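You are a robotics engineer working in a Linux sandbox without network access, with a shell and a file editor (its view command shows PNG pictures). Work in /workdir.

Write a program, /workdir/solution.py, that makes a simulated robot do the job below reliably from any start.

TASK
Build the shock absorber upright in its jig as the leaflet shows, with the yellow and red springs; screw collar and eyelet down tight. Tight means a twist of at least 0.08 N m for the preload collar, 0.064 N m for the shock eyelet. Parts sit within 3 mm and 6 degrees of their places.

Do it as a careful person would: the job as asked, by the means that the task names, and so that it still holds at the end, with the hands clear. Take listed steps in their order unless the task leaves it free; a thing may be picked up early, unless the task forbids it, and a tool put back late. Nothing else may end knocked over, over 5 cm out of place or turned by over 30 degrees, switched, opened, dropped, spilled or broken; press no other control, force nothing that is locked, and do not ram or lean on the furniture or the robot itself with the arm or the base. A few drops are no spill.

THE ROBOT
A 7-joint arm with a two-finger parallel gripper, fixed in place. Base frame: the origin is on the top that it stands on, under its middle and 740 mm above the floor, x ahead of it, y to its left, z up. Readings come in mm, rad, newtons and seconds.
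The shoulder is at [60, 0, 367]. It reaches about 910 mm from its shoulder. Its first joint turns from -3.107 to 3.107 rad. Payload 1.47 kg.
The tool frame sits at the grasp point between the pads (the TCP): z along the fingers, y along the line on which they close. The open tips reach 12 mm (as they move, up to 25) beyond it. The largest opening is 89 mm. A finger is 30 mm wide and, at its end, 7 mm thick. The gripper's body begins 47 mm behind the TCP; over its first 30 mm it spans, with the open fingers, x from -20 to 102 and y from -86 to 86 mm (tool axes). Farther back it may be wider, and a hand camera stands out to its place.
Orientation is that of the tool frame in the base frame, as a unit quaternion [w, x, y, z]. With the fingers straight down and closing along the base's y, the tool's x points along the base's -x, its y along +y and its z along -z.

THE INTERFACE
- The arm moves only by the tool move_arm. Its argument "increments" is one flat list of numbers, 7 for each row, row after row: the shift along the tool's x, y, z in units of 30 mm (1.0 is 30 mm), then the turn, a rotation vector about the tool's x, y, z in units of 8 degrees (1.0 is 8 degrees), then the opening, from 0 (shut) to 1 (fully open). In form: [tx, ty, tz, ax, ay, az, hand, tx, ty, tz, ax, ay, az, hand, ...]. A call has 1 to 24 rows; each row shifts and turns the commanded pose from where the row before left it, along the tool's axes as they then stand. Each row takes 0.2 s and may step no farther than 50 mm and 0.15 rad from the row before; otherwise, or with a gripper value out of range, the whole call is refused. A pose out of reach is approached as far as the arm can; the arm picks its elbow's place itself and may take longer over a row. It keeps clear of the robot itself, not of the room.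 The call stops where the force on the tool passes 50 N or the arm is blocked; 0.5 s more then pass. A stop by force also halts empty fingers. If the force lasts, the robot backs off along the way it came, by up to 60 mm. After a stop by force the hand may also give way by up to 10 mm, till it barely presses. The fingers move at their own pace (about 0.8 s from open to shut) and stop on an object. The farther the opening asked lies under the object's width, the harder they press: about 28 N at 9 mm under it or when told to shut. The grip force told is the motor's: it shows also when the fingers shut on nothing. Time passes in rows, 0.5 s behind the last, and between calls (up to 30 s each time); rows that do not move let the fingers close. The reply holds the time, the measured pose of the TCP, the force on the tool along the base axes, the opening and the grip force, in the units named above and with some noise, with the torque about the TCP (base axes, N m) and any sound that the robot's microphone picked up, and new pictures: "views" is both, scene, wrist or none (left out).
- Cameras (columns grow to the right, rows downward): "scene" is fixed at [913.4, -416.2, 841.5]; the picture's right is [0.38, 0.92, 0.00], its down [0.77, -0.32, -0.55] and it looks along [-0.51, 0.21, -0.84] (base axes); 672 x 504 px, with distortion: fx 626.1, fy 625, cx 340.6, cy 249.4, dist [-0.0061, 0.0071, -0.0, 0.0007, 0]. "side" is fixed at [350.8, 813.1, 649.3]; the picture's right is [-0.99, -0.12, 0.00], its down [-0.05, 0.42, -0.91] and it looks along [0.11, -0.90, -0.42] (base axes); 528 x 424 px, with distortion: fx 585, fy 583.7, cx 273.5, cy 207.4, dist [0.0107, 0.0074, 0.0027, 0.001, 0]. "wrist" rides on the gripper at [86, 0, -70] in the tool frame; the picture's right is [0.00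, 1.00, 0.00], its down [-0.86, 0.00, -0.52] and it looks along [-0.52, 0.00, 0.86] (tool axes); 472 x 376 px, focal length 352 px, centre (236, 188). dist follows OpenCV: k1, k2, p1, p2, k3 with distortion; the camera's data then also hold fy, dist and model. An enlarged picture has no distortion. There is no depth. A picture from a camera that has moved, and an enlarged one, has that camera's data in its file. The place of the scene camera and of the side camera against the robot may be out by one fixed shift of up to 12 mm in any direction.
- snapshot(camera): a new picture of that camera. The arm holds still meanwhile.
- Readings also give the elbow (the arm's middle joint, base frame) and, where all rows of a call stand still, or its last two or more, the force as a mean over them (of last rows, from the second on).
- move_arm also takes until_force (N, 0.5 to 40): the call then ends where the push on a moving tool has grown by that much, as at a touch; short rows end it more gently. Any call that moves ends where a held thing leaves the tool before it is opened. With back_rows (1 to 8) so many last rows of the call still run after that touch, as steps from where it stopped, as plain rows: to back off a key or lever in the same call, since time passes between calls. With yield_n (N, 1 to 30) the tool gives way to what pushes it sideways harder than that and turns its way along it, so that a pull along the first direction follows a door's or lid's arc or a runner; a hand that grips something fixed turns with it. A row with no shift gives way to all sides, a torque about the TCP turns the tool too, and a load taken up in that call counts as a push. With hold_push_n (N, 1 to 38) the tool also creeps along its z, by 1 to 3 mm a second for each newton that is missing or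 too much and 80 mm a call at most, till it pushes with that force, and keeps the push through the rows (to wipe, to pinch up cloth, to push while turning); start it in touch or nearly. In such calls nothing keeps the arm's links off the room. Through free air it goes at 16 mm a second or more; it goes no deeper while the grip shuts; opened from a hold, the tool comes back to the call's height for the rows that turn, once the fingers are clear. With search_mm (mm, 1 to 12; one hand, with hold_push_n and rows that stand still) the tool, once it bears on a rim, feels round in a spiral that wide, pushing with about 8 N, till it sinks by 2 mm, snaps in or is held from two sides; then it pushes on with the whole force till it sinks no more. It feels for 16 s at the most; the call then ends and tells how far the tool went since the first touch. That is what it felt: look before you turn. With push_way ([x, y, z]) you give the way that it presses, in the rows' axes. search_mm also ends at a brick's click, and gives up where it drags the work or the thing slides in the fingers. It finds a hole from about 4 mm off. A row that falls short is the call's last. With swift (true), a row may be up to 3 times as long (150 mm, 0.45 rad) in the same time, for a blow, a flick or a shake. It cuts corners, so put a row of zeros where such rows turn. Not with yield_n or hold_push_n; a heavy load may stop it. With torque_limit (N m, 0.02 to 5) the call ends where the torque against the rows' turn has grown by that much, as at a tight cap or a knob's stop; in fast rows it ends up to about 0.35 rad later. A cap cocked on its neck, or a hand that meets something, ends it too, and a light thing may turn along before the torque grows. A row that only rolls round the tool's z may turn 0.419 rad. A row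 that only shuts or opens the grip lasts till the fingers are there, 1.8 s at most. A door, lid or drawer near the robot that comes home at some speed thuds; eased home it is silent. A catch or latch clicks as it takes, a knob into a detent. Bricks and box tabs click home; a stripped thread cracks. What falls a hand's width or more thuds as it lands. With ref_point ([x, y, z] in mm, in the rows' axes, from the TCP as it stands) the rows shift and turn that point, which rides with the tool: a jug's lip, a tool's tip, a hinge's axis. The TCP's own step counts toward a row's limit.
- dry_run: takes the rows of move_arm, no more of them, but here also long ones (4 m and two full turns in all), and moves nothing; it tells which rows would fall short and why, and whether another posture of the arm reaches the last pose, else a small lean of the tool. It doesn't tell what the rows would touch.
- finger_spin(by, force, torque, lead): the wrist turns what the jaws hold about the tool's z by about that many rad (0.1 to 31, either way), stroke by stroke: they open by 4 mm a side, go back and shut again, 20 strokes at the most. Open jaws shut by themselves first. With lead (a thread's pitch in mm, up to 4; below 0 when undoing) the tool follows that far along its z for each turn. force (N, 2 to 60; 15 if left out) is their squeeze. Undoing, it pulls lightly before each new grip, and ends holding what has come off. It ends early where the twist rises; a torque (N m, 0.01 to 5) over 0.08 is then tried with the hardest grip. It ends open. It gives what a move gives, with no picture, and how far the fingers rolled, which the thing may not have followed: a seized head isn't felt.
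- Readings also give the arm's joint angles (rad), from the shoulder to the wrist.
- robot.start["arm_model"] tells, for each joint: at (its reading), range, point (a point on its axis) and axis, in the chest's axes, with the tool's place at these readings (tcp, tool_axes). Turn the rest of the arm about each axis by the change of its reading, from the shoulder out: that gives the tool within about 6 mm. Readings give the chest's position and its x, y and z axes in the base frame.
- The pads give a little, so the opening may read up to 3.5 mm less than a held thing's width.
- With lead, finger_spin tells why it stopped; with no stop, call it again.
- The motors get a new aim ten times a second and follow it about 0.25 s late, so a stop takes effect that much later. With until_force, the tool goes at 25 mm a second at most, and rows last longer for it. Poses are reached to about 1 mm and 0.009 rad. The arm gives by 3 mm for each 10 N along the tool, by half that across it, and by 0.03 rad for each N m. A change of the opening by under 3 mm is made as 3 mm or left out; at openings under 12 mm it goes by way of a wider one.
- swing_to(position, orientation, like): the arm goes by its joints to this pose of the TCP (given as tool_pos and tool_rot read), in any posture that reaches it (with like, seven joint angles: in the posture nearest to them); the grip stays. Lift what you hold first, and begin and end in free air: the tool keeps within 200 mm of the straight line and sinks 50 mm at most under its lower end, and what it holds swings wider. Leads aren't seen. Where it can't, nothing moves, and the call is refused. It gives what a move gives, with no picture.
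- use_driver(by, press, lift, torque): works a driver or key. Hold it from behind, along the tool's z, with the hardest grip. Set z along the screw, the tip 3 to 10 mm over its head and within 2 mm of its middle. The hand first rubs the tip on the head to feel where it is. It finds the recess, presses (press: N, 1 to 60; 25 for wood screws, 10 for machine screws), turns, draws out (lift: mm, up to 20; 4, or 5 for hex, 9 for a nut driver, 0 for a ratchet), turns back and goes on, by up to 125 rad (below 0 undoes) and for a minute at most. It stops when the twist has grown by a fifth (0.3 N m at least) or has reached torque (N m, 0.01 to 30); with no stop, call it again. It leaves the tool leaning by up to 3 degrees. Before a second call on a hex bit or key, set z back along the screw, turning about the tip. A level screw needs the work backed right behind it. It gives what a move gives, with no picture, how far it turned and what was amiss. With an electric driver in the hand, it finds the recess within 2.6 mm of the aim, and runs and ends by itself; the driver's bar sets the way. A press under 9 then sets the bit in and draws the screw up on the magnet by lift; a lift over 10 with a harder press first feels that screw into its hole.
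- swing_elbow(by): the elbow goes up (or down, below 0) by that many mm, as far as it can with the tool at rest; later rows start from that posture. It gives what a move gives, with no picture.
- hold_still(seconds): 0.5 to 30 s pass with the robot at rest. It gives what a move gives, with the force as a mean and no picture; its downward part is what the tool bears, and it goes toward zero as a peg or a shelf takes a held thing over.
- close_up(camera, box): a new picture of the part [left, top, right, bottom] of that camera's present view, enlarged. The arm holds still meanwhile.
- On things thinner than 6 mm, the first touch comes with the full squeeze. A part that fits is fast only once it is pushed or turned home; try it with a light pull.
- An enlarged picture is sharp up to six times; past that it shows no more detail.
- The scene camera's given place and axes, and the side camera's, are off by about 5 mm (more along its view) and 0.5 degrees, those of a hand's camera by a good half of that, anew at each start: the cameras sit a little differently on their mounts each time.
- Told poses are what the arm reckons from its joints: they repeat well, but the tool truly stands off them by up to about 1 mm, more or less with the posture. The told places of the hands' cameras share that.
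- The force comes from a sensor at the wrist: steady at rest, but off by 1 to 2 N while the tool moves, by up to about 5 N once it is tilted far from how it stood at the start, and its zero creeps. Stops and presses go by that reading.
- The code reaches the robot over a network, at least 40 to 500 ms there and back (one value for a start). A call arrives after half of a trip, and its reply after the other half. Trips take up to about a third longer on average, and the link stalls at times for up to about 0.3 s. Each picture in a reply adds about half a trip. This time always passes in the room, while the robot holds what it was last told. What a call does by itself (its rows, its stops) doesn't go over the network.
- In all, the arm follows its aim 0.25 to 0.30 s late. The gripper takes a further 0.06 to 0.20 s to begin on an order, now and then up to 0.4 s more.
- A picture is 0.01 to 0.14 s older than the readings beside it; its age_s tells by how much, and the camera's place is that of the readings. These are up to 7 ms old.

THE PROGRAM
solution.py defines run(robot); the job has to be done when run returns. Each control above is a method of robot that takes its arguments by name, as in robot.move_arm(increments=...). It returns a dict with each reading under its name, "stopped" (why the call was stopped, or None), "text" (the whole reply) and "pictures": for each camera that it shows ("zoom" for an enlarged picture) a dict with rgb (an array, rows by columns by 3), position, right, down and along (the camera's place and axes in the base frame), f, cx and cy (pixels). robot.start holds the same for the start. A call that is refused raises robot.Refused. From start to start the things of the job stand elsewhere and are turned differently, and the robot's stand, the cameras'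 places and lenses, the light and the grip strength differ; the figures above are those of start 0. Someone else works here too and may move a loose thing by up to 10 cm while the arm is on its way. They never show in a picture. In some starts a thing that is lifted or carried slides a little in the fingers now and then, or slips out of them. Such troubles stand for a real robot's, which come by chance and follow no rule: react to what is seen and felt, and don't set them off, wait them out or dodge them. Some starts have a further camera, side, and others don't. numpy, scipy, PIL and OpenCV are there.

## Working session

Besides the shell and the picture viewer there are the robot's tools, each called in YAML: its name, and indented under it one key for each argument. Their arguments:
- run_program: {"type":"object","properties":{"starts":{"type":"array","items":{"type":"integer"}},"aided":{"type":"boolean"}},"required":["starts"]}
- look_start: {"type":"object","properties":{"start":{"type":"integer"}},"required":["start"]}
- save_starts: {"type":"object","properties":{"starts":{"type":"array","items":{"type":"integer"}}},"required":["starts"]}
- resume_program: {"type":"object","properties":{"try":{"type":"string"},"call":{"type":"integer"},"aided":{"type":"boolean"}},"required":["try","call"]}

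Start 0 reads:
clock: 0.0
tool_pos: [460.0, -50.5, 268.6]
tool_rot: [0.0, 0.0, 1.0, -0.001]
contact_force: [0.0, 0.0, 0.0]
wrist_torque: [0.0, 0.0, 0.0]
grip_width: 88.8
gripper_force: 0.2
joint angles: [-1.667, -0.913, 1.307, 2.304, 0.911, 1.311, 2.313]
elbow: [131.9, 218.0, 557.1]
chest position: [-0.2, -0.1, 366.8]
chest axes: [[1.0, 0.0002, 0.0], [-0.0002, 1.0, 0.0], [0.0, 0.0, 1.0]]
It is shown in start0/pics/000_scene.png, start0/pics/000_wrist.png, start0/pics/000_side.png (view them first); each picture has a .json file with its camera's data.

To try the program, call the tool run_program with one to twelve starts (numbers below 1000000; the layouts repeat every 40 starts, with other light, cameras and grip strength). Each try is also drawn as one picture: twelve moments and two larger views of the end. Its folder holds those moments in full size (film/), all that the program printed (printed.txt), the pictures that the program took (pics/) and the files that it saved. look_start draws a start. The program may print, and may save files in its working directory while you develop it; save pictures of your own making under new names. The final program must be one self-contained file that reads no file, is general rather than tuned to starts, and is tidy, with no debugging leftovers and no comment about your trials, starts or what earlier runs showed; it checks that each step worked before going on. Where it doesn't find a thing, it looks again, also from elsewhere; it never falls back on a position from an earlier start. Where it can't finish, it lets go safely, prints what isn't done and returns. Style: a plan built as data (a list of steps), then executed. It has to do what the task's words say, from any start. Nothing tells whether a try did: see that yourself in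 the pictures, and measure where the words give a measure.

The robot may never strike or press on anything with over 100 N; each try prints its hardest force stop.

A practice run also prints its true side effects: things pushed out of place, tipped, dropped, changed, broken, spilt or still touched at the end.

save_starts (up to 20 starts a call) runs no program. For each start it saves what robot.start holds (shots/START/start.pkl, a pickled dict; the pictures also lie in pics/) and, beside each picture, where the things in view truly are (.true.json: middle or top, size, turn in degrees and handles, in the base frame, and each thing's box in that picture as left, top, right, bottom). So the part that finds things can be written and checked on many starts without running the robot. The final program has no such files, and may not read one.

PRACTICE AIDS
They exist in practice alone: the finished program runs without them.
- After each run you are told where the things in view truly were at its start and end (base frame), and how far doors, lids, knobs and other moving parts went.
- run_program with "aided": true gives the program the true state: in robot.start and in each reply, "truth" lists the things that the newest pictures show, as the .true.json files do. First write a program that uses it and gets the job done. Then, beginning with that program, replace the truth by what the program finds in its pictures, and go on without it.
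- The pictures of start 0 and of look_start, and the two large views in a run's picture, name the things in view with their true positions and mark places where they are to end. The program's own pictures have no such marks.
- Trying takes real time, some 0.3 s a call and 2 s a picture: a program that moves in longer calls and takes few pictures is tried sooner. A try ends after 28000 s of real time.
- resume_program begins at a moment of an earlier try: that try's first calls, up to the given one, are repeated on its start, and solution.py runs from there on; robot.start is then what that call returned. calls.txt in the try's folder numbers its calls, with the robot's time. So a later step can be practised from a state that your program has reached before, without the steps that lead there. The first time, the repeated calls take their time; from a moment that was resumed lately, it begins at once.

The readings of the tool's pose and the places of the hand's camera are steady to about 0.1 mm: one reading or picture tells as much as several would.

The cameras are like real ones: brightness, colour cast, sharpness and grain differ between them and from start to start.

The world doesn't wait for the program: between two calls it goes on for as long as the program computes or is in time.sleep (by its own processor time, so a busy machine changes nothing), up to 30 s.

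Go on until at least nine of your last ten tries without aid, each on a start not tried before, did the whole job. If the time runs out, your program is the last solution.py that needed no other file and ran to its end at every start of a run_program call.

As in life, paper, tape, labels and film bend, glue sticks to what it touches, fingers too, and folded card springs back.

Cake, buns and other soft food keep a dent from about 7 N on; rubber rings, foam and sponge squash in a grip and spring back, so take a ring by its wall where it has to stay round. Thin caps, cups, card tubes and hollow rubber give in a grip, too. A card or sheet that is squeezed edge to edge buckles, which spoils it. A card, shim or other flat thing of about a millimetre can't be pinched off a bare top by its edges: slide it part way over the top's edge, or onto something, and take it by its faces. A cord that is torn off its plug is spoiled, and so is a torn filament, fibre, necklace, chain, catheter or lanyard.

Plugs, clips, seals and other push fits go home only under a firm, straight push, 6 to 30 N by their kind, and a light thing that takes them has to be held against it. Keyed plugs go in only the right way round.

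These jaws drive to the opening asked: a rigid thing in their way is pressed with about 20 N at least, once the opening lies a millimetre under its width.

```bash
cd /workdir; ls -laR . | head -50; cat start0/pics/*.json; nproc; free -g; python3 -c "import numpy, scipy, cv2, PIL; print(numpy.__version__, scipy.__version__, cv2.__version__, PIL.__version__)"; python3 --version
```

```text
.:
total 16
drwxr-xr-x  4 agent agent 4096 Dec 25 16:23 .
drwxr-xr-x 22 root  root  4096 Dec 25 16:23 ..
drwxr-xr-x  2 agent agent 4096 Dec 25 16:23 pics
drwxr-xr-x  3 agent agent 4096 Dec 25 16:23 start0

./pics:
total 8
drwxr-xr-x 2 agent agent 4096 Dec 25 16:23 .
drwxr-xr-x 4 agent agent 4096 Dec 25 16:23 ..

./start0:
total 12
drwxr-xr-x 3 agent agent 4096 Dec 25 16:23 .
drwxr-xr-x 4 agent agent 4096 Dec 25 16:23 ..
drwxr-xr-x 2 agent agent 4096 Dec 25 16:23 pics

./start0/pics:
total 1132
drwxr-xr-x 2 agent agent   4096 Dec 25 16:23 .
drwxr-xr-x 3 agent agent   4096 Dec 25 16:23 ..
-rw-r--r-- 1 agent agent    271 Jan  1  1970 000_scene.json
-rw-r--r-- 1 agent agent 556479 Jan  1  1970 000_scene.png
-rw-r--r-- 1 agent agent    272 Jan  1  1970 000_side.json
-rw-r--r-- 1 agent agent 295306 Jan  1  1970 000_side.png
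-rw-r--r-- 1 agent agent    194 Jan  1  1970 000_wrist.json
-rw-r--r-- 1 agent agent 280968 Jan  1  1970 000_wrist.png
{"position": [913.4, -416.2, 841.5], "right": [0.3805, 0.9248, 0.0], "down": [0.7732, -0.3181, -0.5486], "along": [-0.5074, 0.2087, -0.8361], "f": 626.1, "cx": 340.6, "cy": 249.4, "fy": 625.0, "dist": [-0.0061, 0.0071, -0.0, 0.0007, 0], "model": "radial", "age_s": 0.083}{"position": [350.8, 813.1, 649.3], "right": [-0.9924, -0.1227, 0.0], "down": [-0.0516, 0.4175, -0.9072], "along": [0.1113, -0.9004, -0.4207], "f": 585.0, "cx": 273.5, "cy": 207.4, "fy": 583.7, "dist": [0.0107, 0.0074, 0.0027, 0.001, 0], "model": "radial", "age_s": 0.071}{"position": [374.1, -50.8, 339.1], "right": [-0.0013, 1.0, -0.0008], "down": [0.8568, 0.0015, 0.5157], "along": [0.5157, -0.0001, -0.8568], "f": 351.6, "cx": 236.0, "cy": 188.0, "age_s": 0.083}2
               total        used        free      shared  buff/cache   available
Mem:               3           0           3           0           0           3
Swap:              0           0           0
2.3.5 1.16.1 4.12.0 12.3.0
Python 3.13.15
```

View /workdir/start0/pics/000_scene.png

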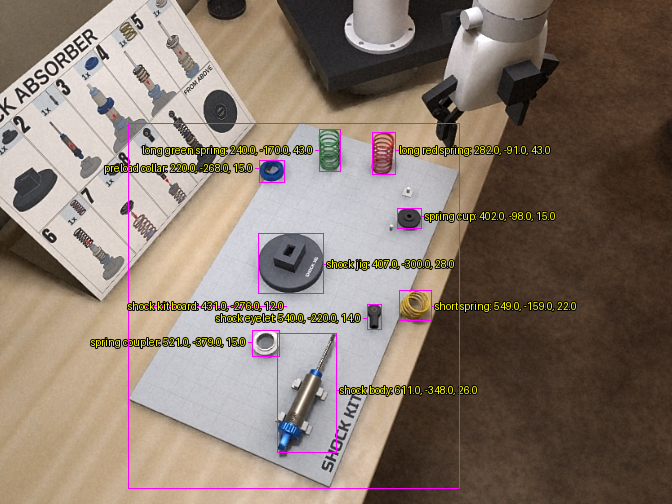

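View /workdir/start0/pics/000_wrist.png

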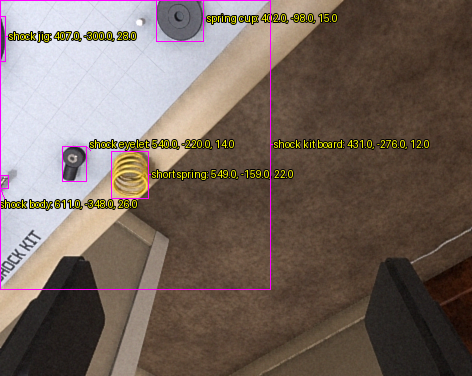

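View /workdir/start0/pics/000_side.png

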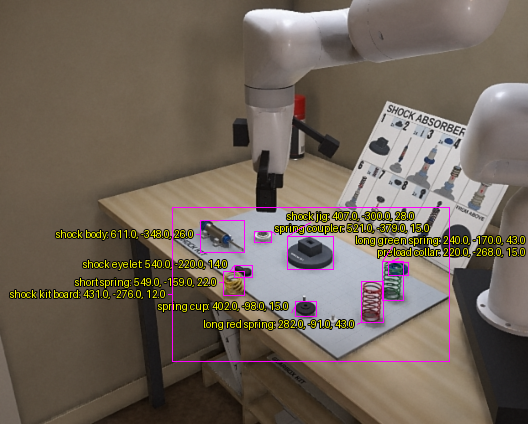

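save_starts:
  starts: [0,1,2,3,4,5,6,7,8,9,10,11,12,13,14,15,16,17,18,19]

```text
shots/0: start.pkl, pics/000_scene.true.json, pics/000_wrist.true.json, pics/000_side.true.json
shots/1: start.pkl, pics/000_scene.true.json, pics/000_wrist.true.json, pics/000_side.true.json
shots/2: start.pkl, pics/000_scene.true.json, pics/000_wrist.true.json, pics/000_side.true.json
shots/3: start.pkl, pics/000_scene.true.json, pics/000_wrist.true.json, pics/000_side.true.json
shots/4: start.pkl, pics/000_scene.true.json, pics/000_wrist.true.json, pics/000_side.true.json
shots/5: start.pkl, pics/000_scene.true.json, pics/000_wrist.true.json, pics/000_side.true.json
shots/6: start.pkl, pics/000_scene.true.json, pics/000_wrist.true.json, pics/000_side.true.json
shots/7: start.pkl, pics/000_scene.true.json, pics/000_wrist.true.json, pics/000_side.true.json
shots/8: start.pkl, pics/000_scene.true.json, pics/000_wrist.true.json, pics/000_side.true.json
shots/9: start.pkl, pics/000_scene.true.json, pics/000_wrist.true.json, pics/000_side.true.json
shots/10: start.pkl, pics/000_scene.true.json, pics/000_wrist.true.json, pics/000_side.true.json
shots/11: start.pkl, pics/000_scene.true.json, pics/000_wrist.true.json, pics/000_side.true.json
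shots/12: start.pkl, pics/000_scene.true.json, pics/000_wrist.true.json, pics/000_side.true.json
shots/13: start.pkl, pics/000_scene.true.json, pics/000_wrist.true.json, pics/000_side.true.json
shots/14: start.pkl, pics/000_scene.true.json, pics/000_wrist.true.json, pics/000_side.true.json
shots/15: start.pkl, pics/000_scene.true.json, pics/000_wrist.true.json, pics/000_side.true.json
shots/16: start.pkl, pics/000_scene.true.json, pics/000_wrist.true.json, pics/000_side.true.json
shots/17: start.pkl, pics/000_scene.true.json, pics/000_wrist.true.json, pics/000_side.true.json
shots/18: start.pkl, pics/000_scene.true.json, pics/000_wrist.true.json, pics/000_side.true.json
start 19: the simulator could not run this start; take another
```

```bash
cd /workdir; ls -R shots | head -40; cat shots/0/pics/*scene.true.json; python3 -c "
import pickle
d=pickle.load(open('shots/0/start.pkl','rb'))
for k,v in d.items():
    if k=='pictures':
        for c,p in v.items(): print(c,{a:(b if a!='rgb' else b.shape) for a,b in p.items()})
    else: print(k,v)
"
```

```text
shots:
0
1
10
11
12
13
14
15
16
17
18
2
3
4
5
6
7
8
9

shots/0:
pics
start.pkl

shots/0/pics:
000_scene.json
000_scene.png
000_scene.true.json
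000_side.json
000_side.png
000_side.true.json
000_wrist.json
000_wrist.png
000_wrist.true.json

shots/1:
pics
start.pkl

{"time_s": 0.0, "things": [{"name": "shock body", "centre": [611.0, -348.0, 26.0], "size": [30.0, 30.0, 176.0], "yaw": -135.0, "tilt": 90, "foot_top_z": [9.0, 42.0], "box": [277, 333, 336, 452]}, {"name": "short spring", "centre": [549.0, -159.0, 22.0], "size": [36.0, 36.0, 35.0], "yaw": 127.0, "tilt": 16, "foot_top_z": [-1.0, 44.0], "box": [399, 290, 431, 320]}, {"name": "spring coupler", "centre": [521.0, -379.0, 15.0], "size": [38.0, 38.0, 14.0], "yaw": 79.0, "tilt": 0, "foot_top_z": [8.0, 22.0], "box": [252, 330, 279, 356]}, {"name": "long red spring", "centre": [282.0, -91.0, 43.0], "size": [36.0, 36.0, 70.0], "yaw": 162.0, "tilt": 0, "foot_top_z": [8.0, 78.0], "box": [372, 132, 395, 174]}, {"name": "spring cup", "centre": [402.0, -98.0, 15.0], "size": [38.0, 38.0, 14.0], "yaw": 169.0, "tilt": 0, "foot_top_z": [8.0, 22.0], "box": [397, 208, 421, 228]}, {"name": "preload collar", "centre": [220.0, -268.0, 15.0], "size": [41.0, 41.0, 13.0], "yaw": -121.0, "tilt": 0, "foot_top_z": [8.0, 21.0], "box": [259, 160, 284, 182]}, {"name": "shock eyelet", "centre": [540.0, -220.0, 14.0], "size": [21.0, 13.0, 37.0], "yaw": -114.0, "tilt": 94, "foot_top_z": [6.0, 22.0], "box": [367, 304, 381, 329]}, {"name": "long green spring", "centre": [240.0, -170.0, 43.0], "size": [36.0, 36.0, 70.0], "yaw": 135.0, "tilt": 0, "foot_top_z": [8.0, 78.0], "box": [319, 129, 340, 171]}, {"name": "shock kit board", "centre": [431.0, -276.0, 12.0], "size": [560.0, 300.0, 24.0], "yaw": 135.0, "tilt": 0, "foot_top_z": [0.0, 24.0], "box": [128, 123, 459, 488]}, {"name": "shock jig", "centre": [407.0, -300.0, 28.0], "size": [100.0, 100.0, 40.0], "yaw": 135.0, "tilt": 0, "foot_top_z":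 [8.0, 48.0], "box": [258, 233, 323, 293]}]}stopped None
text clock: 0.0
tool_pos: [460.0, -50.5, 268.6]
tool_rot: [0.0, 0.0, 1.0, -0.001]
contact_force: [0.0, 0.0, 0.0]
wrist_torque: [0.0, 0.0, 0.0]
grip_width: 88.8
gripper_force: 0.2
joint angles: [-1.667, -0.913, 1.307, 2.304, 0.911, 1.311, 2.313]
elbow: [131.9, 218.0, 557.1]
chest position: [-0.2, -0.1, 366.8]
chest axes: [[1.0, 0.0002, 0.0], [-0.0002, 1.0, 0.0], [0.0, 0.0, 1.0]]
clock 0.0
tool_pos [460.0, -50.5, 268.6]
tool_rot [0.0, 0.0, 1.0, -0.001]
contact_force [0.0, 0.0, 0.0]
wrist_torque [0.0, 0.0, 0.0]
grip_width 88.8
gripper_force 0.2
joint angles [-1.667, -0.913, 1.307, 2.304, 0.911, 1.311, 2.313]
elbow [131.9, 218.0, 557.1]
chest position [-0.2, -0.1, 366.8]
chest axes [[1.0, 0.0002, 0.0], [-0.0002, 1.0, 0.0], [0.0, 0.0, 1.0]]
scene {'position': array([ 913.4, -416.2,  841.5]), 'right': array([0.3805, 0.9248, 0.    ]), 'down': array([ 0.7732, -0.3181, -0.5486]), 'along': array([-0.5074,  0.2087, -0.8361]), 'f': 626.1, 'cx': 340.6, 'cy': 249.4, 'fy': 625.0, 'dist': array([-0.0061,  0.0071, -0.    ,  0.0007,  0.    ]), 'model': 'radial', 'age_s': 0.083, 'rgb': (504, 672, 3)}
wrist {'position': array([374.1, -50.8, 339.1]), 'right': array([-1.3e-03,  1.0e+00, -8.0e-04]), 'down': array([0.8568, 0.0015, 0.5157]), 'along': array([ 5.157e-01, -1.000e-04, -8.568e-01]), 'f': 351.6, 'cx': 236.0, 'cy': 188.0, 'age_s': 0.083, 'rgb': (376, 472, 3)}
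side {'position': array([350.8, 813.1, 649.3]), 'right': array([-0.9924, -0.1227,  0.    ]), 'down': array([-0.0516,  0.4175, -0.9072]), 'along': array([ 0.1113, -0.9004, -0.4207]), 'f': 585.0, 'cx': 273.5, 'cy': 207.4, 'fy': 583.7, 'dist': array([0.0107, 0.0074, 0.0027, 0.001 , 0.    ]), 'model': 'radial', 'age_s': 0.071, 'rgb': (424, 528, 3)}
arm_model {'at': [-1.66644, -0.91246, 1.30743, 2.30314, 0.91036, 1.31127, 2.31169], 'range': [[-3.05433, 3.05433], [-2.02458, 2.05949], [-3.05433, 3.05433], [-0.05236, 3.15905], [-3.05433, 3.05433], [-1.65806, 3.10669], [-3.05433, 3.05433]], 'point': [[60.0, 0.0, 0.0], [60.0, 0.0, 0.0], [82.2, 230.7, 179.3], [131.8, 217.5, 190.1], [408.8, 5.7, 148.4], [408.8, 5.7, 148.4], [460.1, -50.4, 51.4]], 'axis': [[0.0, 0.0, 1.0], [0.9954, -0.0956, 0.0], [0.0756, 0.7874, 0.6118], [0.3156, 0.5632, -0.7637], [0.6528, -0.713, -0.256], [0.7375, 0.6754, -0.0005], [0.0001, -0.0009, -1.0]], 'slides': [False, False, False, False, False, False, False], 'tcp': [460.1, -50.6, -98.4], 'tool_axes': [[-1.0, -0.0006, -0.0001], [-0.0006, 1.0, -0.0009], [0.0001, -0.0009, -1.0]]}
```

save_starts:
  starts: [20,21,22,23,24,25,26,27,28,29,30,31,32,33,34,35,36,37,38,39]

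```text
shots/20: start.pkl, pics/000_scene.true.json, pics/000_wrist.true.json, pics/000_side.true.json
shots/21: start.pkl, pics/000_scene.true.json, pics/000_wrist.true.json, pics/000_side.true.json
shots/22: start.pkl, pics/000_scene.true.json, pics/000_wrist.true.json, pics/000_side.true.json
shots/23: start.pkl, pics/000_scene.true.json, pics/000_wrist.true.json, pics/000_side.true.json
shots/24: start.pkl, pics/000_scene.true.json, pics/000_wrist.true.json, pics/000_side.true.json
shots/25: start.pkl, pics/000_scene.true.json, pics/000_wrist.true.json, pics/000_side.true.json
shots/26: start.pkl, pics/000_scene.true.json, pics/000_wrist.true.json, pics/000_side.true.json
shots/27: start.pkl, pics/000_scene.true.json, pics/000_wrist.true.json, pics/000_side.true.json
shots/28: start.pkl, pics/000_scene.true.json, pics/000_wrist.true.json, pics/000_side.true.json
shots/29: start.pkl, pics/000_scene.true.json, pics/000_wrist.true.json, pics/000_side.true.json
shots/30: start.pkl, pics/000_scene.true.json, pics/000_wrist.true.json, pics/000_side.true.json
shots/31: start.pkl, pics/000_scene.true.json, pics/000_wrist.true.json, pics/000_side.true.json
shots/32: start.pkl, pics/000_scene.true.json, pics/000_wrist.true.json, pics/000_side.true.json
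shots/33: start.pkl, pics/000_scene.true.json, pics/000_wrist.true.json, pics/000_side.true.json
shots/34: start.pkl, pics/000_scene.true.json, pics/000_wrist.true.json, pics/000_side.true.json
shots/35: start.pkl, pics/000_scene.true.json, pics/000_wrist.true.json, pics/000_side.true.json
shots/36: start.pkl, pics/000_scene.true.json, pics/000_wrist.true.json, pics/000_side.true.json
shots/37: start.pkl, pics/000_scene.true.json, pics/000_wrist.true.json, pics/000_side.true.json
shots/38: start.pkl, pics/000_scene.true.json, pics/000_wrist.true.json, pics/000_side.true.json
start 39: the simulator could not run this start; take another
```

```bash
cd /workdir; mkdir -p tmp; cat > tools.py <<'EOF'
import numpy as np, cv2, glob, json, pickle, os, sys
def montage(files, out, cols=3, scale=1.0, labels=None):
    ims=[cv2.imread(f) if isinstance(f,str) else f for f in files]
    ims=[cv2.resize(i,None,fx=scale,fy=scale,interpolation=cv2.INTER_AREA if scale<1 else cv2.INTER_CUBIC) for i in ims]
    h=max(i.shape[0] for i in ims); w=max(i.shape[1] for i in ims)
    rows=(len(ims)+cols-1)//cols
    M=np.zeros((rows*h,cols*w,3),np.uint8)
    for k,i in enumerate(ims):
        i=i.copy()
        lab=labels[k] if labels else (files[k] if isinstance(files[k],str) else str(k))
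        cv2.putText(i,str(lab)[-40:],(4,14),0,0.45,(0,255,255),1)
        M[(k//cols)*h:(k//cols)*h+i.shape[0],(k%cols)*w:(k%cols)*w+i.shape[1]]=i
    cv2.imwrite(out,M)
EOF
python3 -c "
from tools import *
montage(['shots/%d/pics/000_scene.png'%i for i in range(0,9)],'tmp/m0.png')
montage(['shots/%d/pics/000_scene.png'%i for i in range(9,18)],'tmp/m1.png')
"
```

```text
(no output)
```

View /workdir/tmp/m0.png

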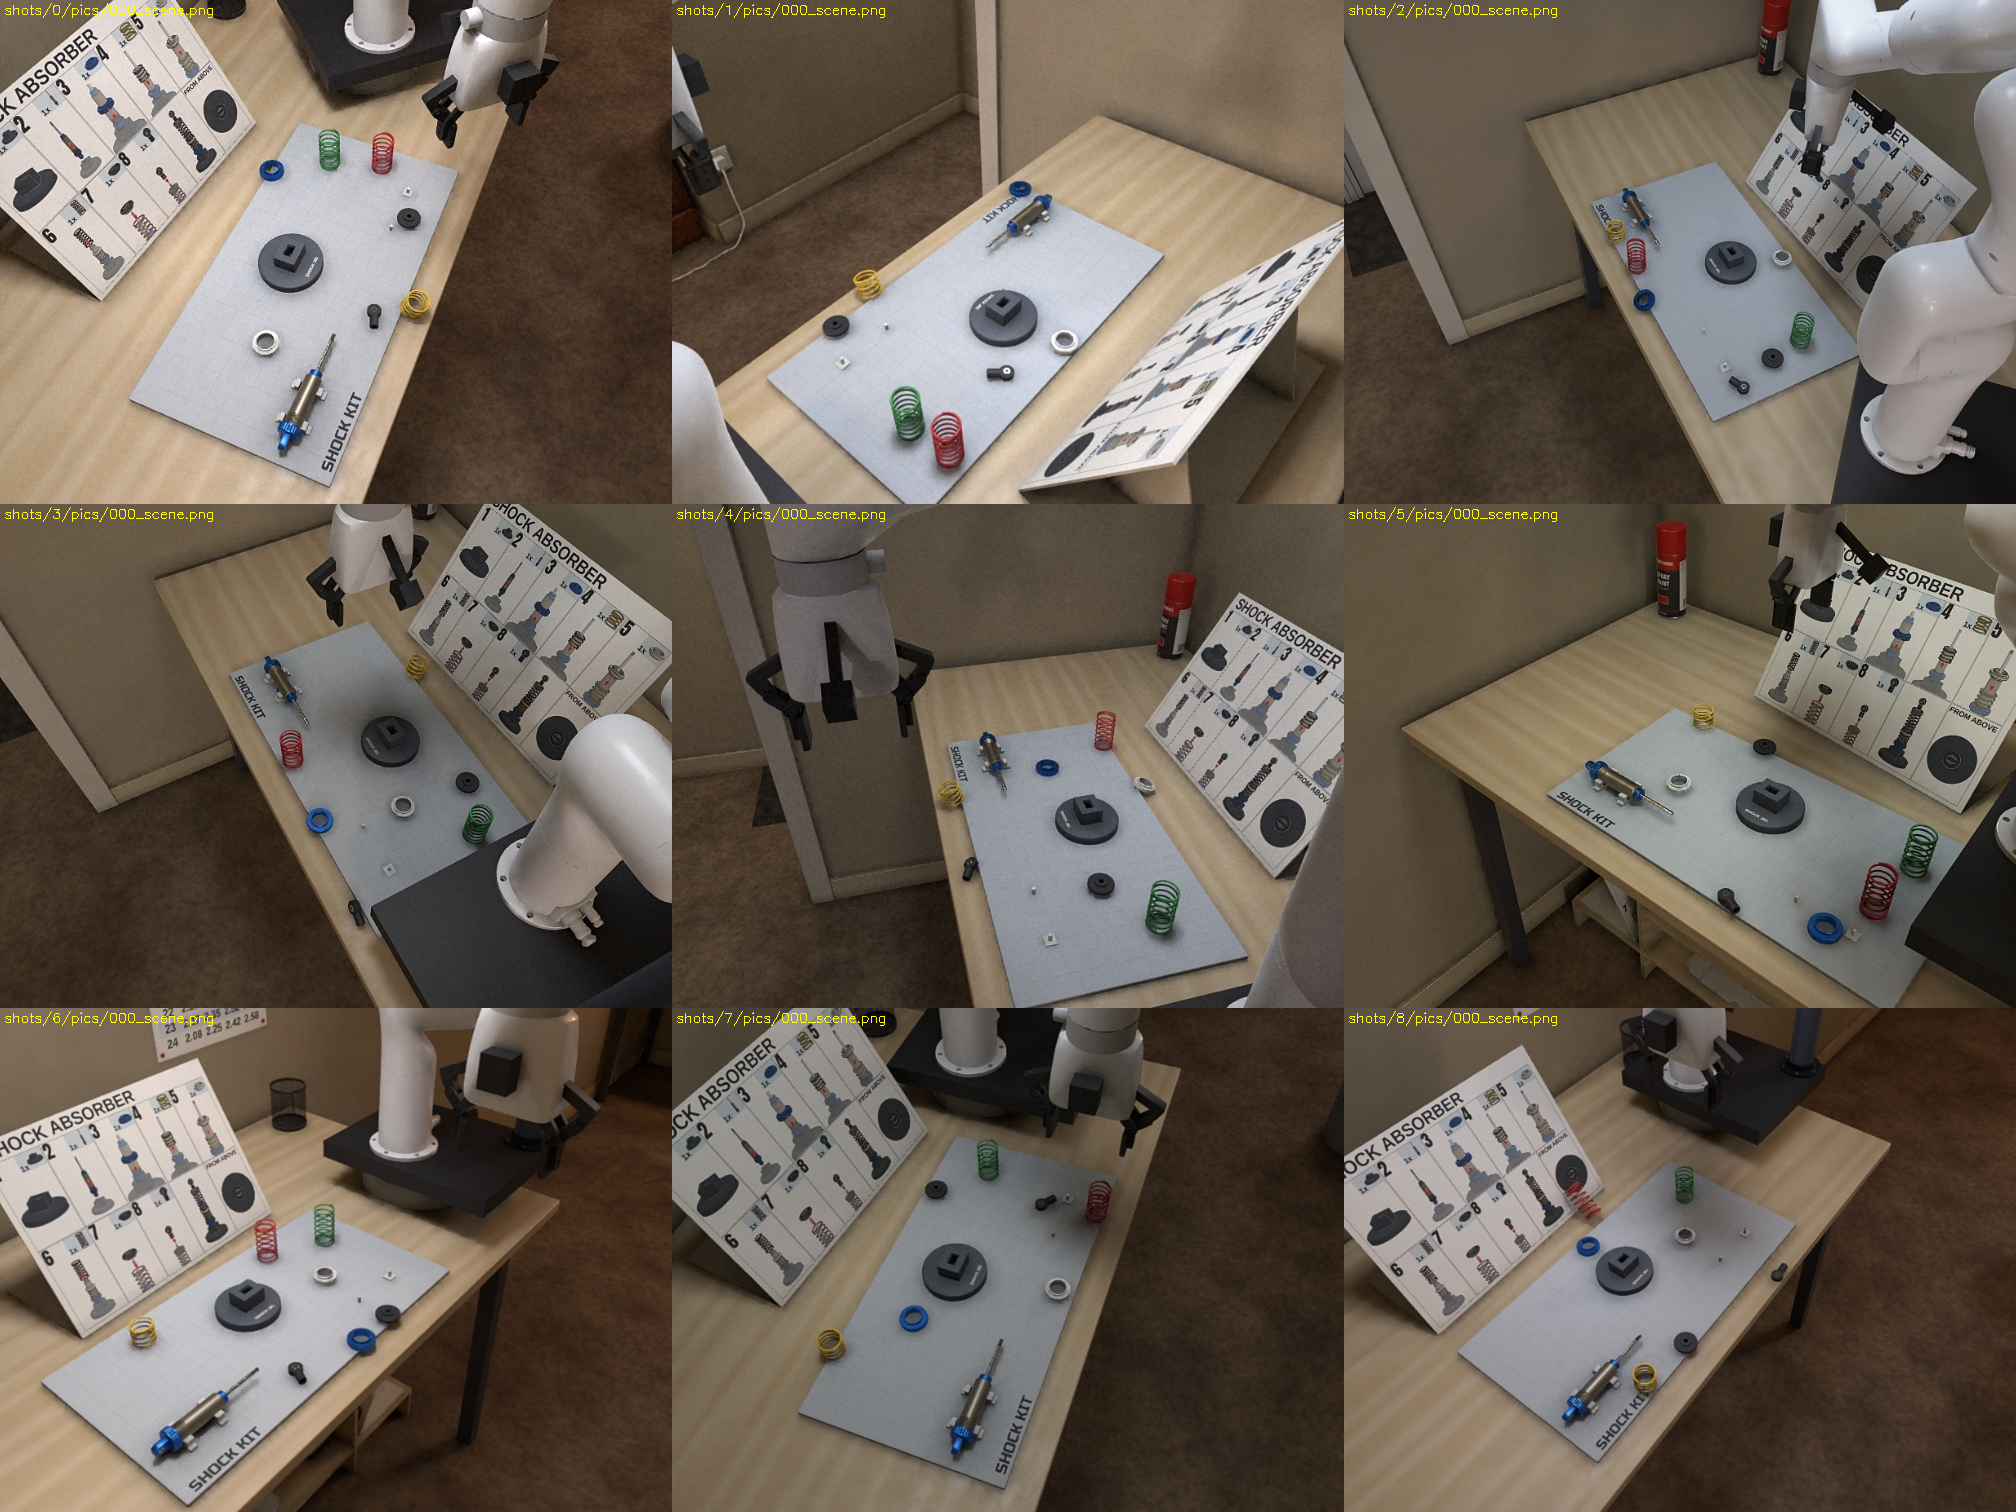

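View /workdir/tmp/m1.png

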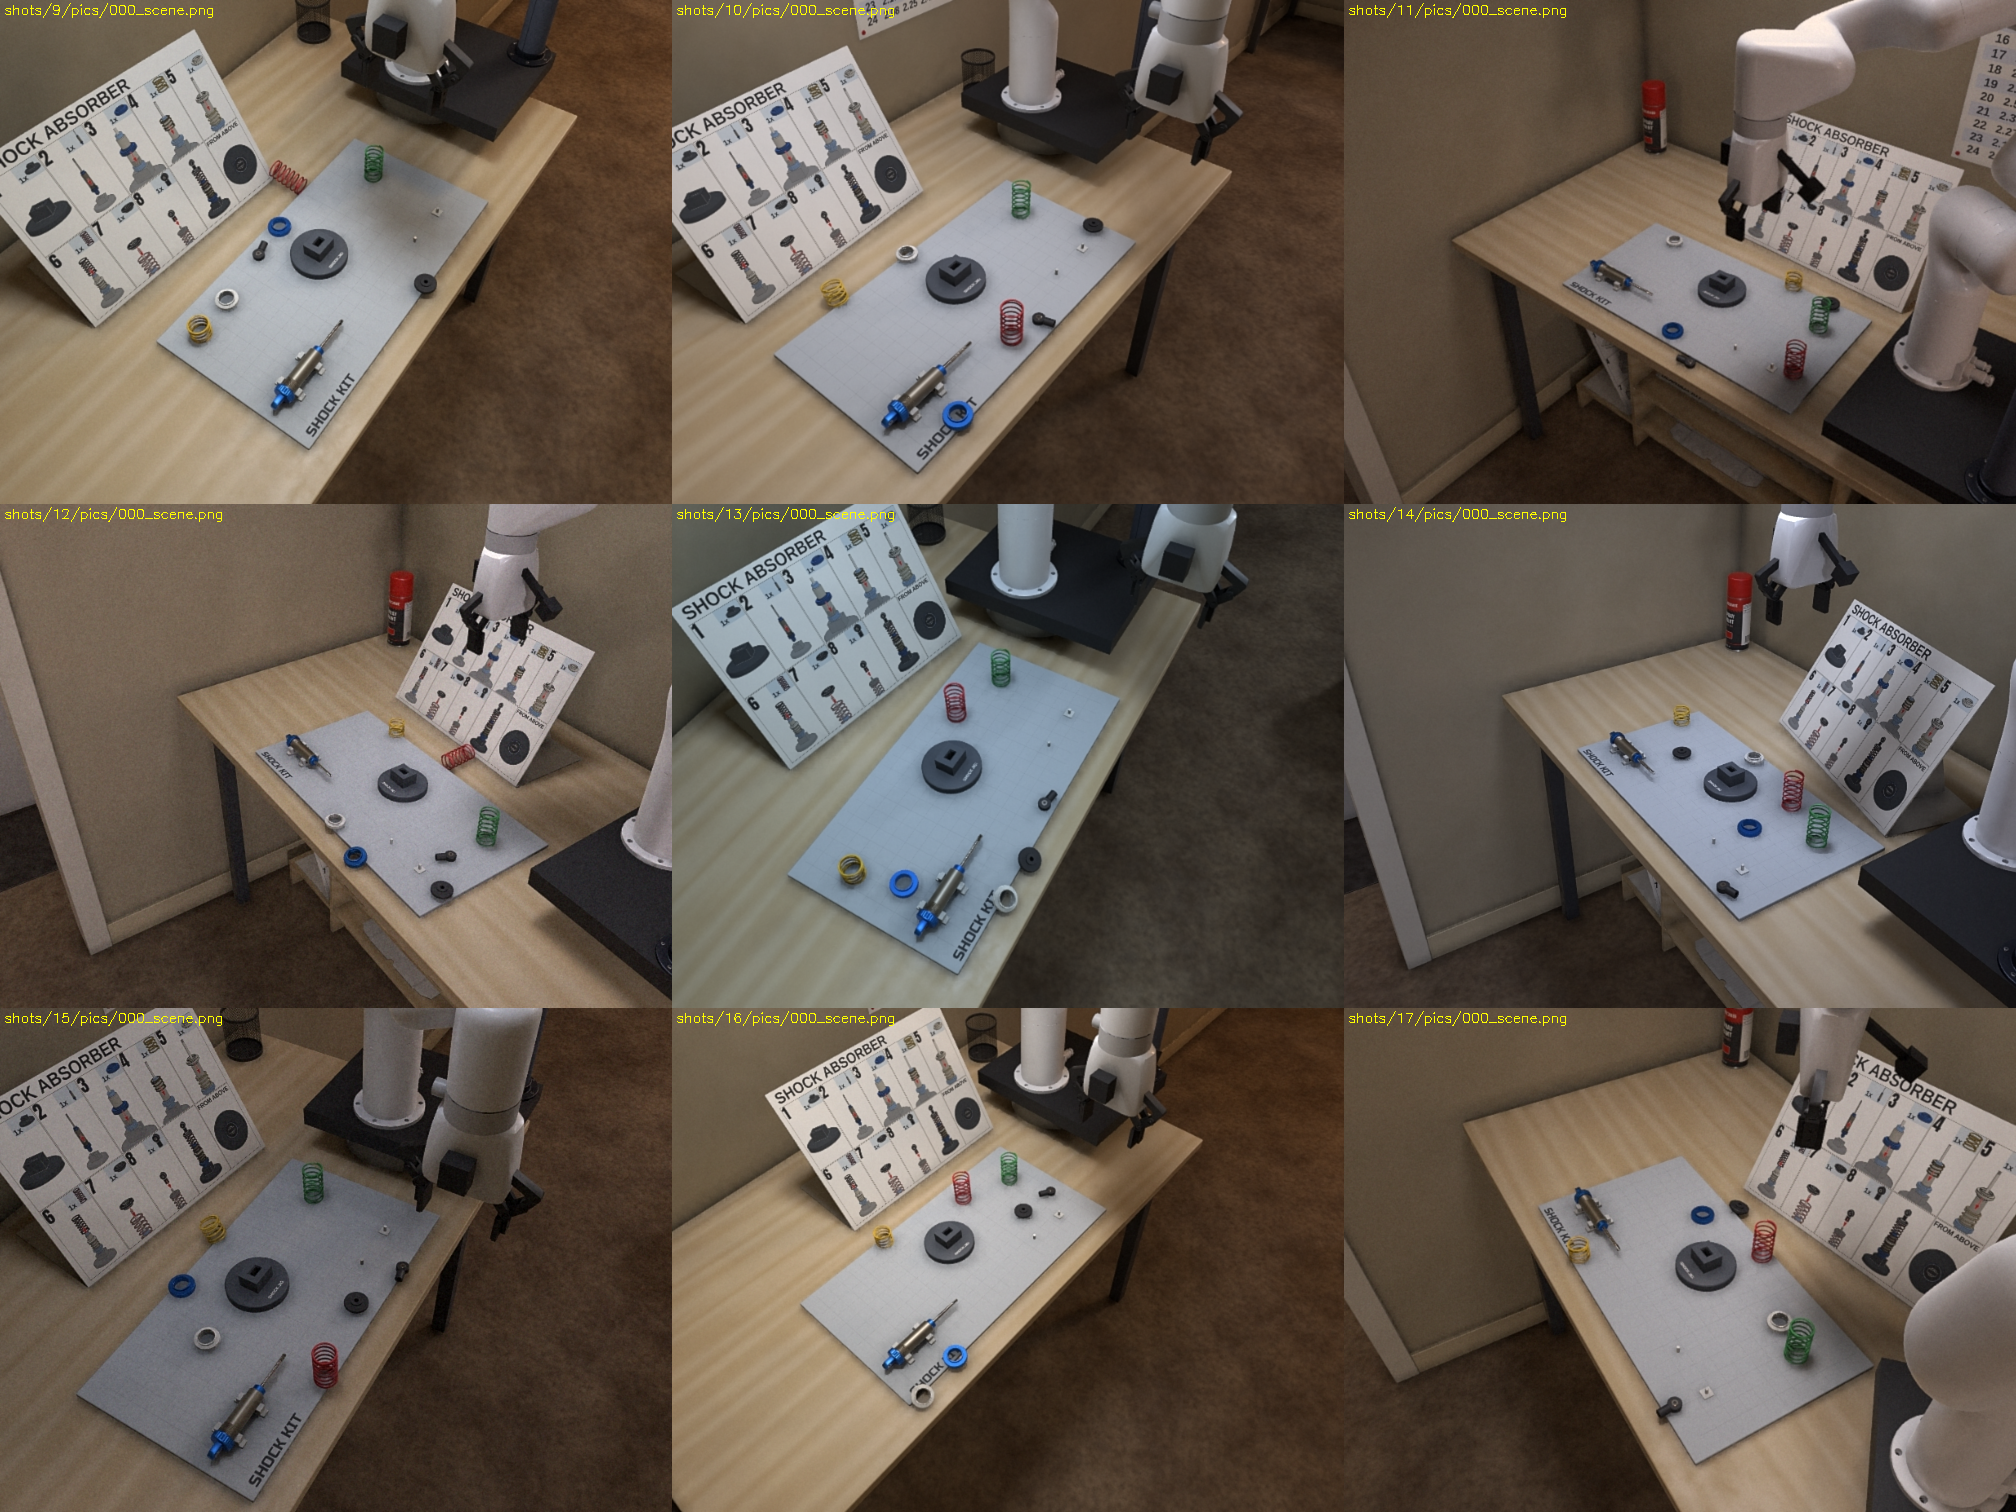

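```bash
cd /workdir; cat >> tools.py <<'EOF'
def truth(s):
    T={}
    for f in glob.glob('shots/%d/pics/*.true.json'%s):
        for t in json.load(open(f))['things']: T[t['name']]=t
    return T
EOF
python3 -c "
from tools import *
names=['shock kit board','shock jig','shock body','preload collar','short spring','spring coupler','long red spring','spring cup','shock eyelet','long green spring']
for s in range(40):
    if not os.path.exists('shots/%d'%s): continue
    T=truth(s)
    d=pickle.load(open('shots/%d/start.pkl'%s,'rb'))
    print(s, ' | '.join('%s %s y%d t%d'%(n.split()[-1][:4] if 'spring'!=n.split()[-1] else n.split()[-2][:4],','.join('%d'%c for c in T[n]['centre']),T[n]['yaw'],T[n]['tilt']) if n in T else n+' ??' for n in names), set(T)-set(names))
"

```

```text
0 boar 431,-276,12 y135 t0 | jig 407,-300,28 y135 t0 | body 611,-348,26 y-135 t90 | coll 220,-268,15 y-121 t0 | shor 549,-159,22 y127 t16 | coup 521,-379,15 y79 t0 | red 282,-91,43 y162 t0 | cup 402,-98,15 y169 t0 | eyel 540,-220,14 y-114 t94 | gree 240,-170,43 y135 t0 set()
1 boar 500,110,12 y180 t0 | shock jig ?? | body 678,186,26 y-90 t90 | coll 764,254,15 y-180 t0 | shor 415,274,22 y-87 t17 | coup 519,-21,15 y-38 t0 | red 295,-12,43 y62 t0 | cup 334,251,15 y-134 t0 | eyel 422,15,14 y43 t94 | gree 290,50,43 y180 t0 set()
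2 boar 431,-276,12 y135 t0 | jig 407,-300,28 y135 t0 | body 611,-348,26 y-135 t90 | coll 534,-161,14 y27 t23 | shor 644,-293,26 y48 t0 | coup 315,-343,15 y-35 t0 | red 575,-233,43 y24 t0 | cup 277,-115,15 y-36 t0 | eyel 317,-47,14 y-107 t94 | gree 240,-170,43 y135 t0 {'shock leaflet'}
3 boar 400,60,12 y180 t0 | jig 400,25,28 y180 t0 | body 578,136,26 y-90 t90 | coll 321,200,15 y-41 t0 | shor 518,-102,22 y75 t20 | coup 280,73,15 y159 t0 | red 444,188,43 y-83 t0 | cup 269,-43,15 y-46 t0 | eyel 166,219,10 y58 t79 | gree 190,0,43 y180 t0 {'shock leaflet'}
4 boar 500,60,12 y180 t0 | jig 500,25,28 y180 t0 | body 678,136,26 y-90 t90 | coll 650,46,15 y-171 t0 | shor 608,225,22 y-148 t16 | coup 564,-103,11 y-34 t19 | red 695,-78,43 y80 t0 | cup 368,51,15 y123 t0 | eyel 448,223,8 y61 t84 | gree 290,0,43 y180 t0 set()
5 boar 400,110,12 y180 t0 | jig 400,75,28 y180 t0 | body 578,186,26 y-90 t90 | coll 230,210,15 y-158 t0 | shor 608,-30,26 y171 t0 | coup 535,121,15 y131 t0 | red 199,145,43 y-45 t0 | cup 487,-38,15 y153 t0 | eyel 343,252,14 y65 t94 | gree 190,50,43 y180 t0 {'shock leaflet'}
6 shock kit board ?? | shock jig ?? | body 678,136,26 y-90 t90 | coll 448,201,15 y50 t0 | shor 642,-42,26 y-178 t0 | coup 369,67,15 y-50 t0 | red 386,-44,43 y126 t0 | cup 382,200,15 y-78 t0 | eyel 555,175,14 y-27 t94 | long green spring ?? set()
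7 boar 450,160,12 y180 t0 | jig 450,125,28 y180 t0 | body 628,236,26 y-90 t90 | coll 546,100,15 y36 t0 | shor 630,13,26 y-22 t0 | coup 428,284,15 y99 t0 | red 266,299,43 y-175 t0 | cup 308,32,15 y102 t0 | eyel 272,213,14 y49 t94 | gree 240,100,43 y180 t0 set()
8 boar 500,210,12 y180 t0 | jig 500,175,28 y180 t0 | body 678,286,26 y-90 t90 | coll 496,85,15 y-97 t0 | shor 646,339,26 y12 t0 | coup 375,214,15 y-176 t0 | red 432,17,36 y171 t49 | cup 555,348,15 y-70 t0 | eyel 339,393,6 y-90 t94 | gree 290,150,43 y180 t0 set()
9 boar 500,110,12 y180 t0 | jig 500,75,28 y180 t0 | body 678,186,26 y-90 t90 | coll 491,-19,15 y53 t0 | shor 730,13,26 y149 t0 | coup 661,6,15 y-169 t0 | red 395,-73,24 y-129 t79 | cup 451,257,15 y54 t0 | eyel 553,-12,14 y106 t94 | gree 290,50,43 y180 t0 set()
10 boar 500,210,12 y180 t0 | jig 500,175,28 y180 t0 | body 678,286,26 y-90 t90 | coll 689,348,15 y27 t0 | shor 649,48,22 y29 t19 | coup 507,67,15 y63 t0 | red 535,320,43 y-29 t0 | cup 240,279,15 y6 t0 | eyel 481,341,14 y13 t94 | gree 290,150,43 y180 t0 set()
11 boar 500,10,12 y180 t0 | jig 500,-25,28 y180 t0 | body 678,86,26 y-90 t90 | coll 500,132,15 y-127 t0 | shor 395,-131,26 y151 t0 | coup 689,-100,15 y127 t0 | red 264,81,43 y-129 t0 | cup 305,-125,15 y56 t0 | eyel 433,174,6 y-79 t94 | gree 290,-50,43 y180 t0 set()
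12 boar 500,210,12 y180 t0 | jig 500,175,28 y180 t0 | body 678,286,26 y-90 t90 | coll 386,370,12 y99 t16 | shor 659,68,26 y-109 t0 | coup 482,349,15 y-9 t0 | red 507,22,18 y3 t90 | cup 238,299,15 y-118 t0 | eyel 295,240,14 y-24 t94 | gree 290,150,43 y180 t0 {'shock leaflet'}
13 boar 450,110,12 y180 t0 | jig 450,75,28 y180 t0 | body 628,186,26 y-90 t90 | coll 659,124,15 y154 t0 | shor 681,50,26 y52 t0 | coup 607,265,13 y-78 t34 | red 350,22,43 y-40 t0 | cup 536,267,12 y120 t29 | eyel 432,244,14 y80 t94 | gree 240,50,43 y180 t0 set()
14 boar 500,210,12 y180 t0 | jig 500,175,28 y180 t0 | body 678,286,26 y-90 t90 | coll 377,223,15 y41 t0 | shor 754,123,26 y13 t0 | coup 547,84,15 y-97 t0 | red 390,120,43 y-43 t0 | cup 640,194,15 y-23 t0 | eyel 274,343,14 y102 t94 | gree 290,150,43 y180 t0 {'shock leaflet'}
15 boar 450,10,12 y180 t0 | jig 450,-25,28 y180 t0 | body 628,86,26 y-90 t90 | coll 510,-126,15 y56 t0 | shor 397,-149,23 y-82 t24 | coup 570,-31,15 y44 t0 | red 537,151,43 y115 t0 | cup 406,127,15 y-129 t0 | eyel 317,159,14 y-78 t94 | gree 240,-50,43 y180 t0 set()
16 boar 500,160,12 y180 t0 | jig 500,125,28 y180 t0 | body 678,236,26 y-90 t90 | coll 670,308,15 y19 t0 | shor 581,23,26 y91 t0 | coup 756,317,12 y147 t27 | red 396,63,43 y-162 t0 | cup 343,185,15 y-54 t0 | eyel 269,189,14 y-116 t94 | gree 290,100,43 y180 t0 set()
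17 boar 431,-276,12 y135 t0 | jig 407,-300,28 y135 t0 | body 611,-348,26 y-135 t90 | coll 441,-419,15 y139 t0 | shor 614,-269,26 y-141 t0 | coup 272,-218,15 y-134 t0 | red 323,-351,43 y-86 t0 | cup 384,-457,11 y110 t20 | eyel 392,-37,14 y-38 t94 | gree 240,-170,43 y135 t0 {'shock leaflet'}
18 boar 450,60,12 y180 t0 | jig 450,25,28 y180 t0 | body 628,136,26 y-90 t90 | coll 488,-93,14 y-15 t24 | shor 387,173,26 y105 t0 | coup 564,5,15 y37 t0 | red 301,-41,43 y62 t0 | cup 304,79,15 y21 t0 | eyel 354,20,14 y-152 t94 | gree 240,0,43 y180 t0 {'shock leaflet'}
20 boar 500,160,12 y180 t0 | jig 500,125,28 y180 t0 | body 678,236,26 y-90 t90 | coll 691,304,15 y43 t0 | shor 391,103,26 y159 t0 | coup 696,77,15 y-74 t0 | red 176,247,18 y-90 t90 | cup 397,296,15 y117 t0 | eyel 551,284,14 y103 t94 | gree 290,100,43 y180 t0 {'shock leaflet'}
21 boar 450,110,12 y180 t0 | jig 450,75,28 y180 t0 | body 628,186,26 y-90 t90 | coll 601,270,12 y4 t16 | shor 624,40,26 y-119 t0 | coup 579,-26,15 y18 t0 | red 251,-15,43 y-82 t0 | cup 304,140,15 y-133 t0 | eyel 295,74,14 y-44 t94 | gree 240,50,43 y180 t0 {'shock leaflet'}
22 boar 450,210,12 y180 t0 | jig 450,175,28 y180 t0 | body 628,286,26 y-90 t90 | coll 403,342,15 y161 t0 | shor 641,44,22 y-99 t16 | coup 681,116,15 y-65 t0 | red 305,267,43 y87 t0 | cup 480,325,15 y35 t0 | eyel 311,220,14 y109 t94 | gree 240,150,43 y180 t0 set()
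23 boar 500,110,12 y180 t0 | jig 500,75,28 y180 t0 | body 678,186,26 y-90 t90 | coll 276,141,15 y20 t0 | shor 696,47,26 y100 t0 | coup 405,35,15 y-15 t0 | red 351,96,43 y-166 t0 | cup 213,211,12 y-49 t29 | eyel 429,239,14 y171 t94 | gree 290,50,43 y180 t0 set()
24 boar 400,160,12 y180 t0 | jig 400,125,28 y180 t0 | body 578,236,26 y-90 t90 | coll 254,156,15 y-13 t0 | shor 524,-4,22 y156 t17 | coup 440,322,11 y9 t20 | red 178,169,43 y-166 t0 | cup 273,48,15 y164 t0 | eyel 300,107,14 y152 t94 | gree 190,100,43 y180 t0 {'shock leaflet'}
25 boar 400,110,12 y180 t0 | jig 400,75,28 y180 t0 | body 578,186,26 y-90 t90 | coll 617,-17,15 y-99 t0 | shor 653,250,26 y-152 t0 | coup 248,116,15 y93 t0 | red 514,-10,43 y154 t0 | cup 330,-33,15 y-38 t0 | eyel 490,266,10 y-100 t96 | gree 190,50,43 y180 t0 set()
26 boar 90,500,12 y-90 t0 | jig 125,500,28 y-90 t0 | body 14,678,26 y0 t90 | coll -49,681,15 y-54 t0 | shor -42,489,26 y12 t0 | coup 127,672,15 y171 t0 | red 128,407,43 y175 t0 | cup 237,351,15 y40 t0 | eyel 109,326,14 y-179 t94 | gree 150,290,43 y-90 t0 {'shock leaflet'}
27 boar 500,210,12 y180 t0 | jig 500,175,28 y180 t0 | body 678,286,26 y-90 t90 | coll 456,56,13 y172 t22 | shor 580,31,18 y-50 t0 | coup 579,365,13 y-13 t31 | red 285,228,43 y-175 t0 | cup 314,86,15 y85 t0 | eyel 600,154,14 y40 t94 | gree 290,150,43 y180 t0 set()
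28 boar 500,60,12 y180 t0 | jig 500,25,28 y180 t0 | body 678,136,26 y-90 t90 | coll 513,209,15 y115 t0 | shor 671,60,26 y54 t0 | coup 670,-80,15 y-78 t0 | red 369,186,43 y143 t0 | cup 603,-87,15 y-175 t0 | eyel 238,189,14 y-33 t94 | gree 290,0,43 y180 t0 set()
29 boar 500,60,12 y180 t0 | jig 500,25,28 y180 t0 | body 678,136,26 y-90 t90 | coll 377,92,15 y132 t0 | shor 476,196,26 y130 t0 | coup 412,-98,12 y-76 t26 | red 590,18,43 y-147 t0 | cup 232,161,15 y30 t0 | eyel 533,170,14 y-124 t94 | gree 290,0,43 y180 t0 {'shock leaflet'}
30 shock kit board ?? | jig 500,175,28 y180 t0 | body 678,286,26 y-90 t90 | coll 513,366,13 y38 t20 | shor 665,86,26 y-27 t0 | coup 595,71,15 y171 t0 | red 276,219,43 y170 t0 | cup 435,91,15 y-95 t0 | eyel 229,326,14 y-12 t94 | gree 290,150,43 y180 t0 {'shock leaflet'}
31 boar 500,210,12 y180 t0 | jig 500,175,28 y180 t0 | body 678,286,26 y-90 t90 | coll 557,79,15 y-80 t0 | shor 624,378,22 y91 t15 | coup 365,219,15 y88 t0 | red 320,79,43 y54 t0 | cup 502,338,15 y176 t0 | eyel 287,373,6 y74 t94 | gree 290,150,43 y180 t0 set()
32 boar 400,60,12 y180 t0 | jig 400,25,28 y180 t0 | body 578,136,26 y-90 t90 | coll 587,-74,15 y-28 t0 | shor 633,183,26 y92 t0 | coup 640,34,15 y-87 t0 | red 288,-32,43 y-29 t0 | cup 322,189,15 y-90 t0 | eyel 267,223,10 y155 t108 | gree 190,0,43 y-180 t0 {'shock leaflet'}
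33 boar 450,210,12 y180 t0 | shock jig ?? | body 628,286,26 y-90 t90 | coll 519,66,15 y-22 t0 | shor 643,43,22 y-46 t15 | coup 303,317,15 y165 t0 | red 175,304,43 y-147 t0 | cup 571,215,15 y89 t0 | eyel 418,345,14 y-140 t94 | gree 240,150,43 y180 t0 set()
34 boar 400,160,12 y180 t0 | jig 400,125,28 y180 t0 | body 578,236,26 y-90 t90 | coll 305,82,15 y-30 t0 | shor 625,329,21 y-83 t14 | coup 497,43,15 y115 t0 | red 365,281,43 y-136 t0 | cup 270,316,12 y-90 t30 | eyel 304,17,14 y0 t99 | gree 190,100,43 y180 t0 {'shock leaflet'}
35 boar 450,210,12 y180 t0 | jig 450,175,28 y180 t0 | body 628,286,26 y-90 t90 | coll 288,86,15 y179 t0 | shor 696,101,26 y-77 t0 | coup 519,348,15 y-115 t0 | red 331,212,43 y14 t0 | cup 238,230,15 y14 t0 | eyel 432,348,14 y-142 t95 | gree 240,150,43 y180 t0 {'shock leaflet'}
36 shock kit board ?? | shock jig ?? | body 628,286,26 y-90 t90 | coll 655,352,15 y57 t0 | shor 609,47,22 y-17 t18 | coup 659,119,15 y-63 t0 | red 133,244,18 y91 t90 | cup 500,53,12 y-179 t29 | eyel 432,339,14 y-121 t94 | long green spring ?? {'shock leaflet'}
37 boar 400,110,12 y180 t0 | jig 400,75,28 y180 t0 | body 578,186,26 y-90 t90 | coll 444,242,15 y-74 t0 | shor 598,-57,22 y-86 t15 | coup 460,-16,15 y-62 t0 | red 547,34,43 y41 t0 | cup 305,-32,15 y-103 t0 | eyel 303,285,6 y28 t94 | gree 190,50,43 y180 t0 set()
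38 boar 450,160,12 y180 t0 | jig 450,125,28 y180 t0 | body 628,236,26 y-90 t90 | coll 418,321,12 y40 t16 | shor 649,81,26 y151 t0 | coup 532,69,15 y-86 t0 | red 302,49,43 y93 t0 | cup 320,163,15 y-42 t0 | eyel 215,273,14 y59 t94 | gree 240,100,43 y180 t0 set()
```

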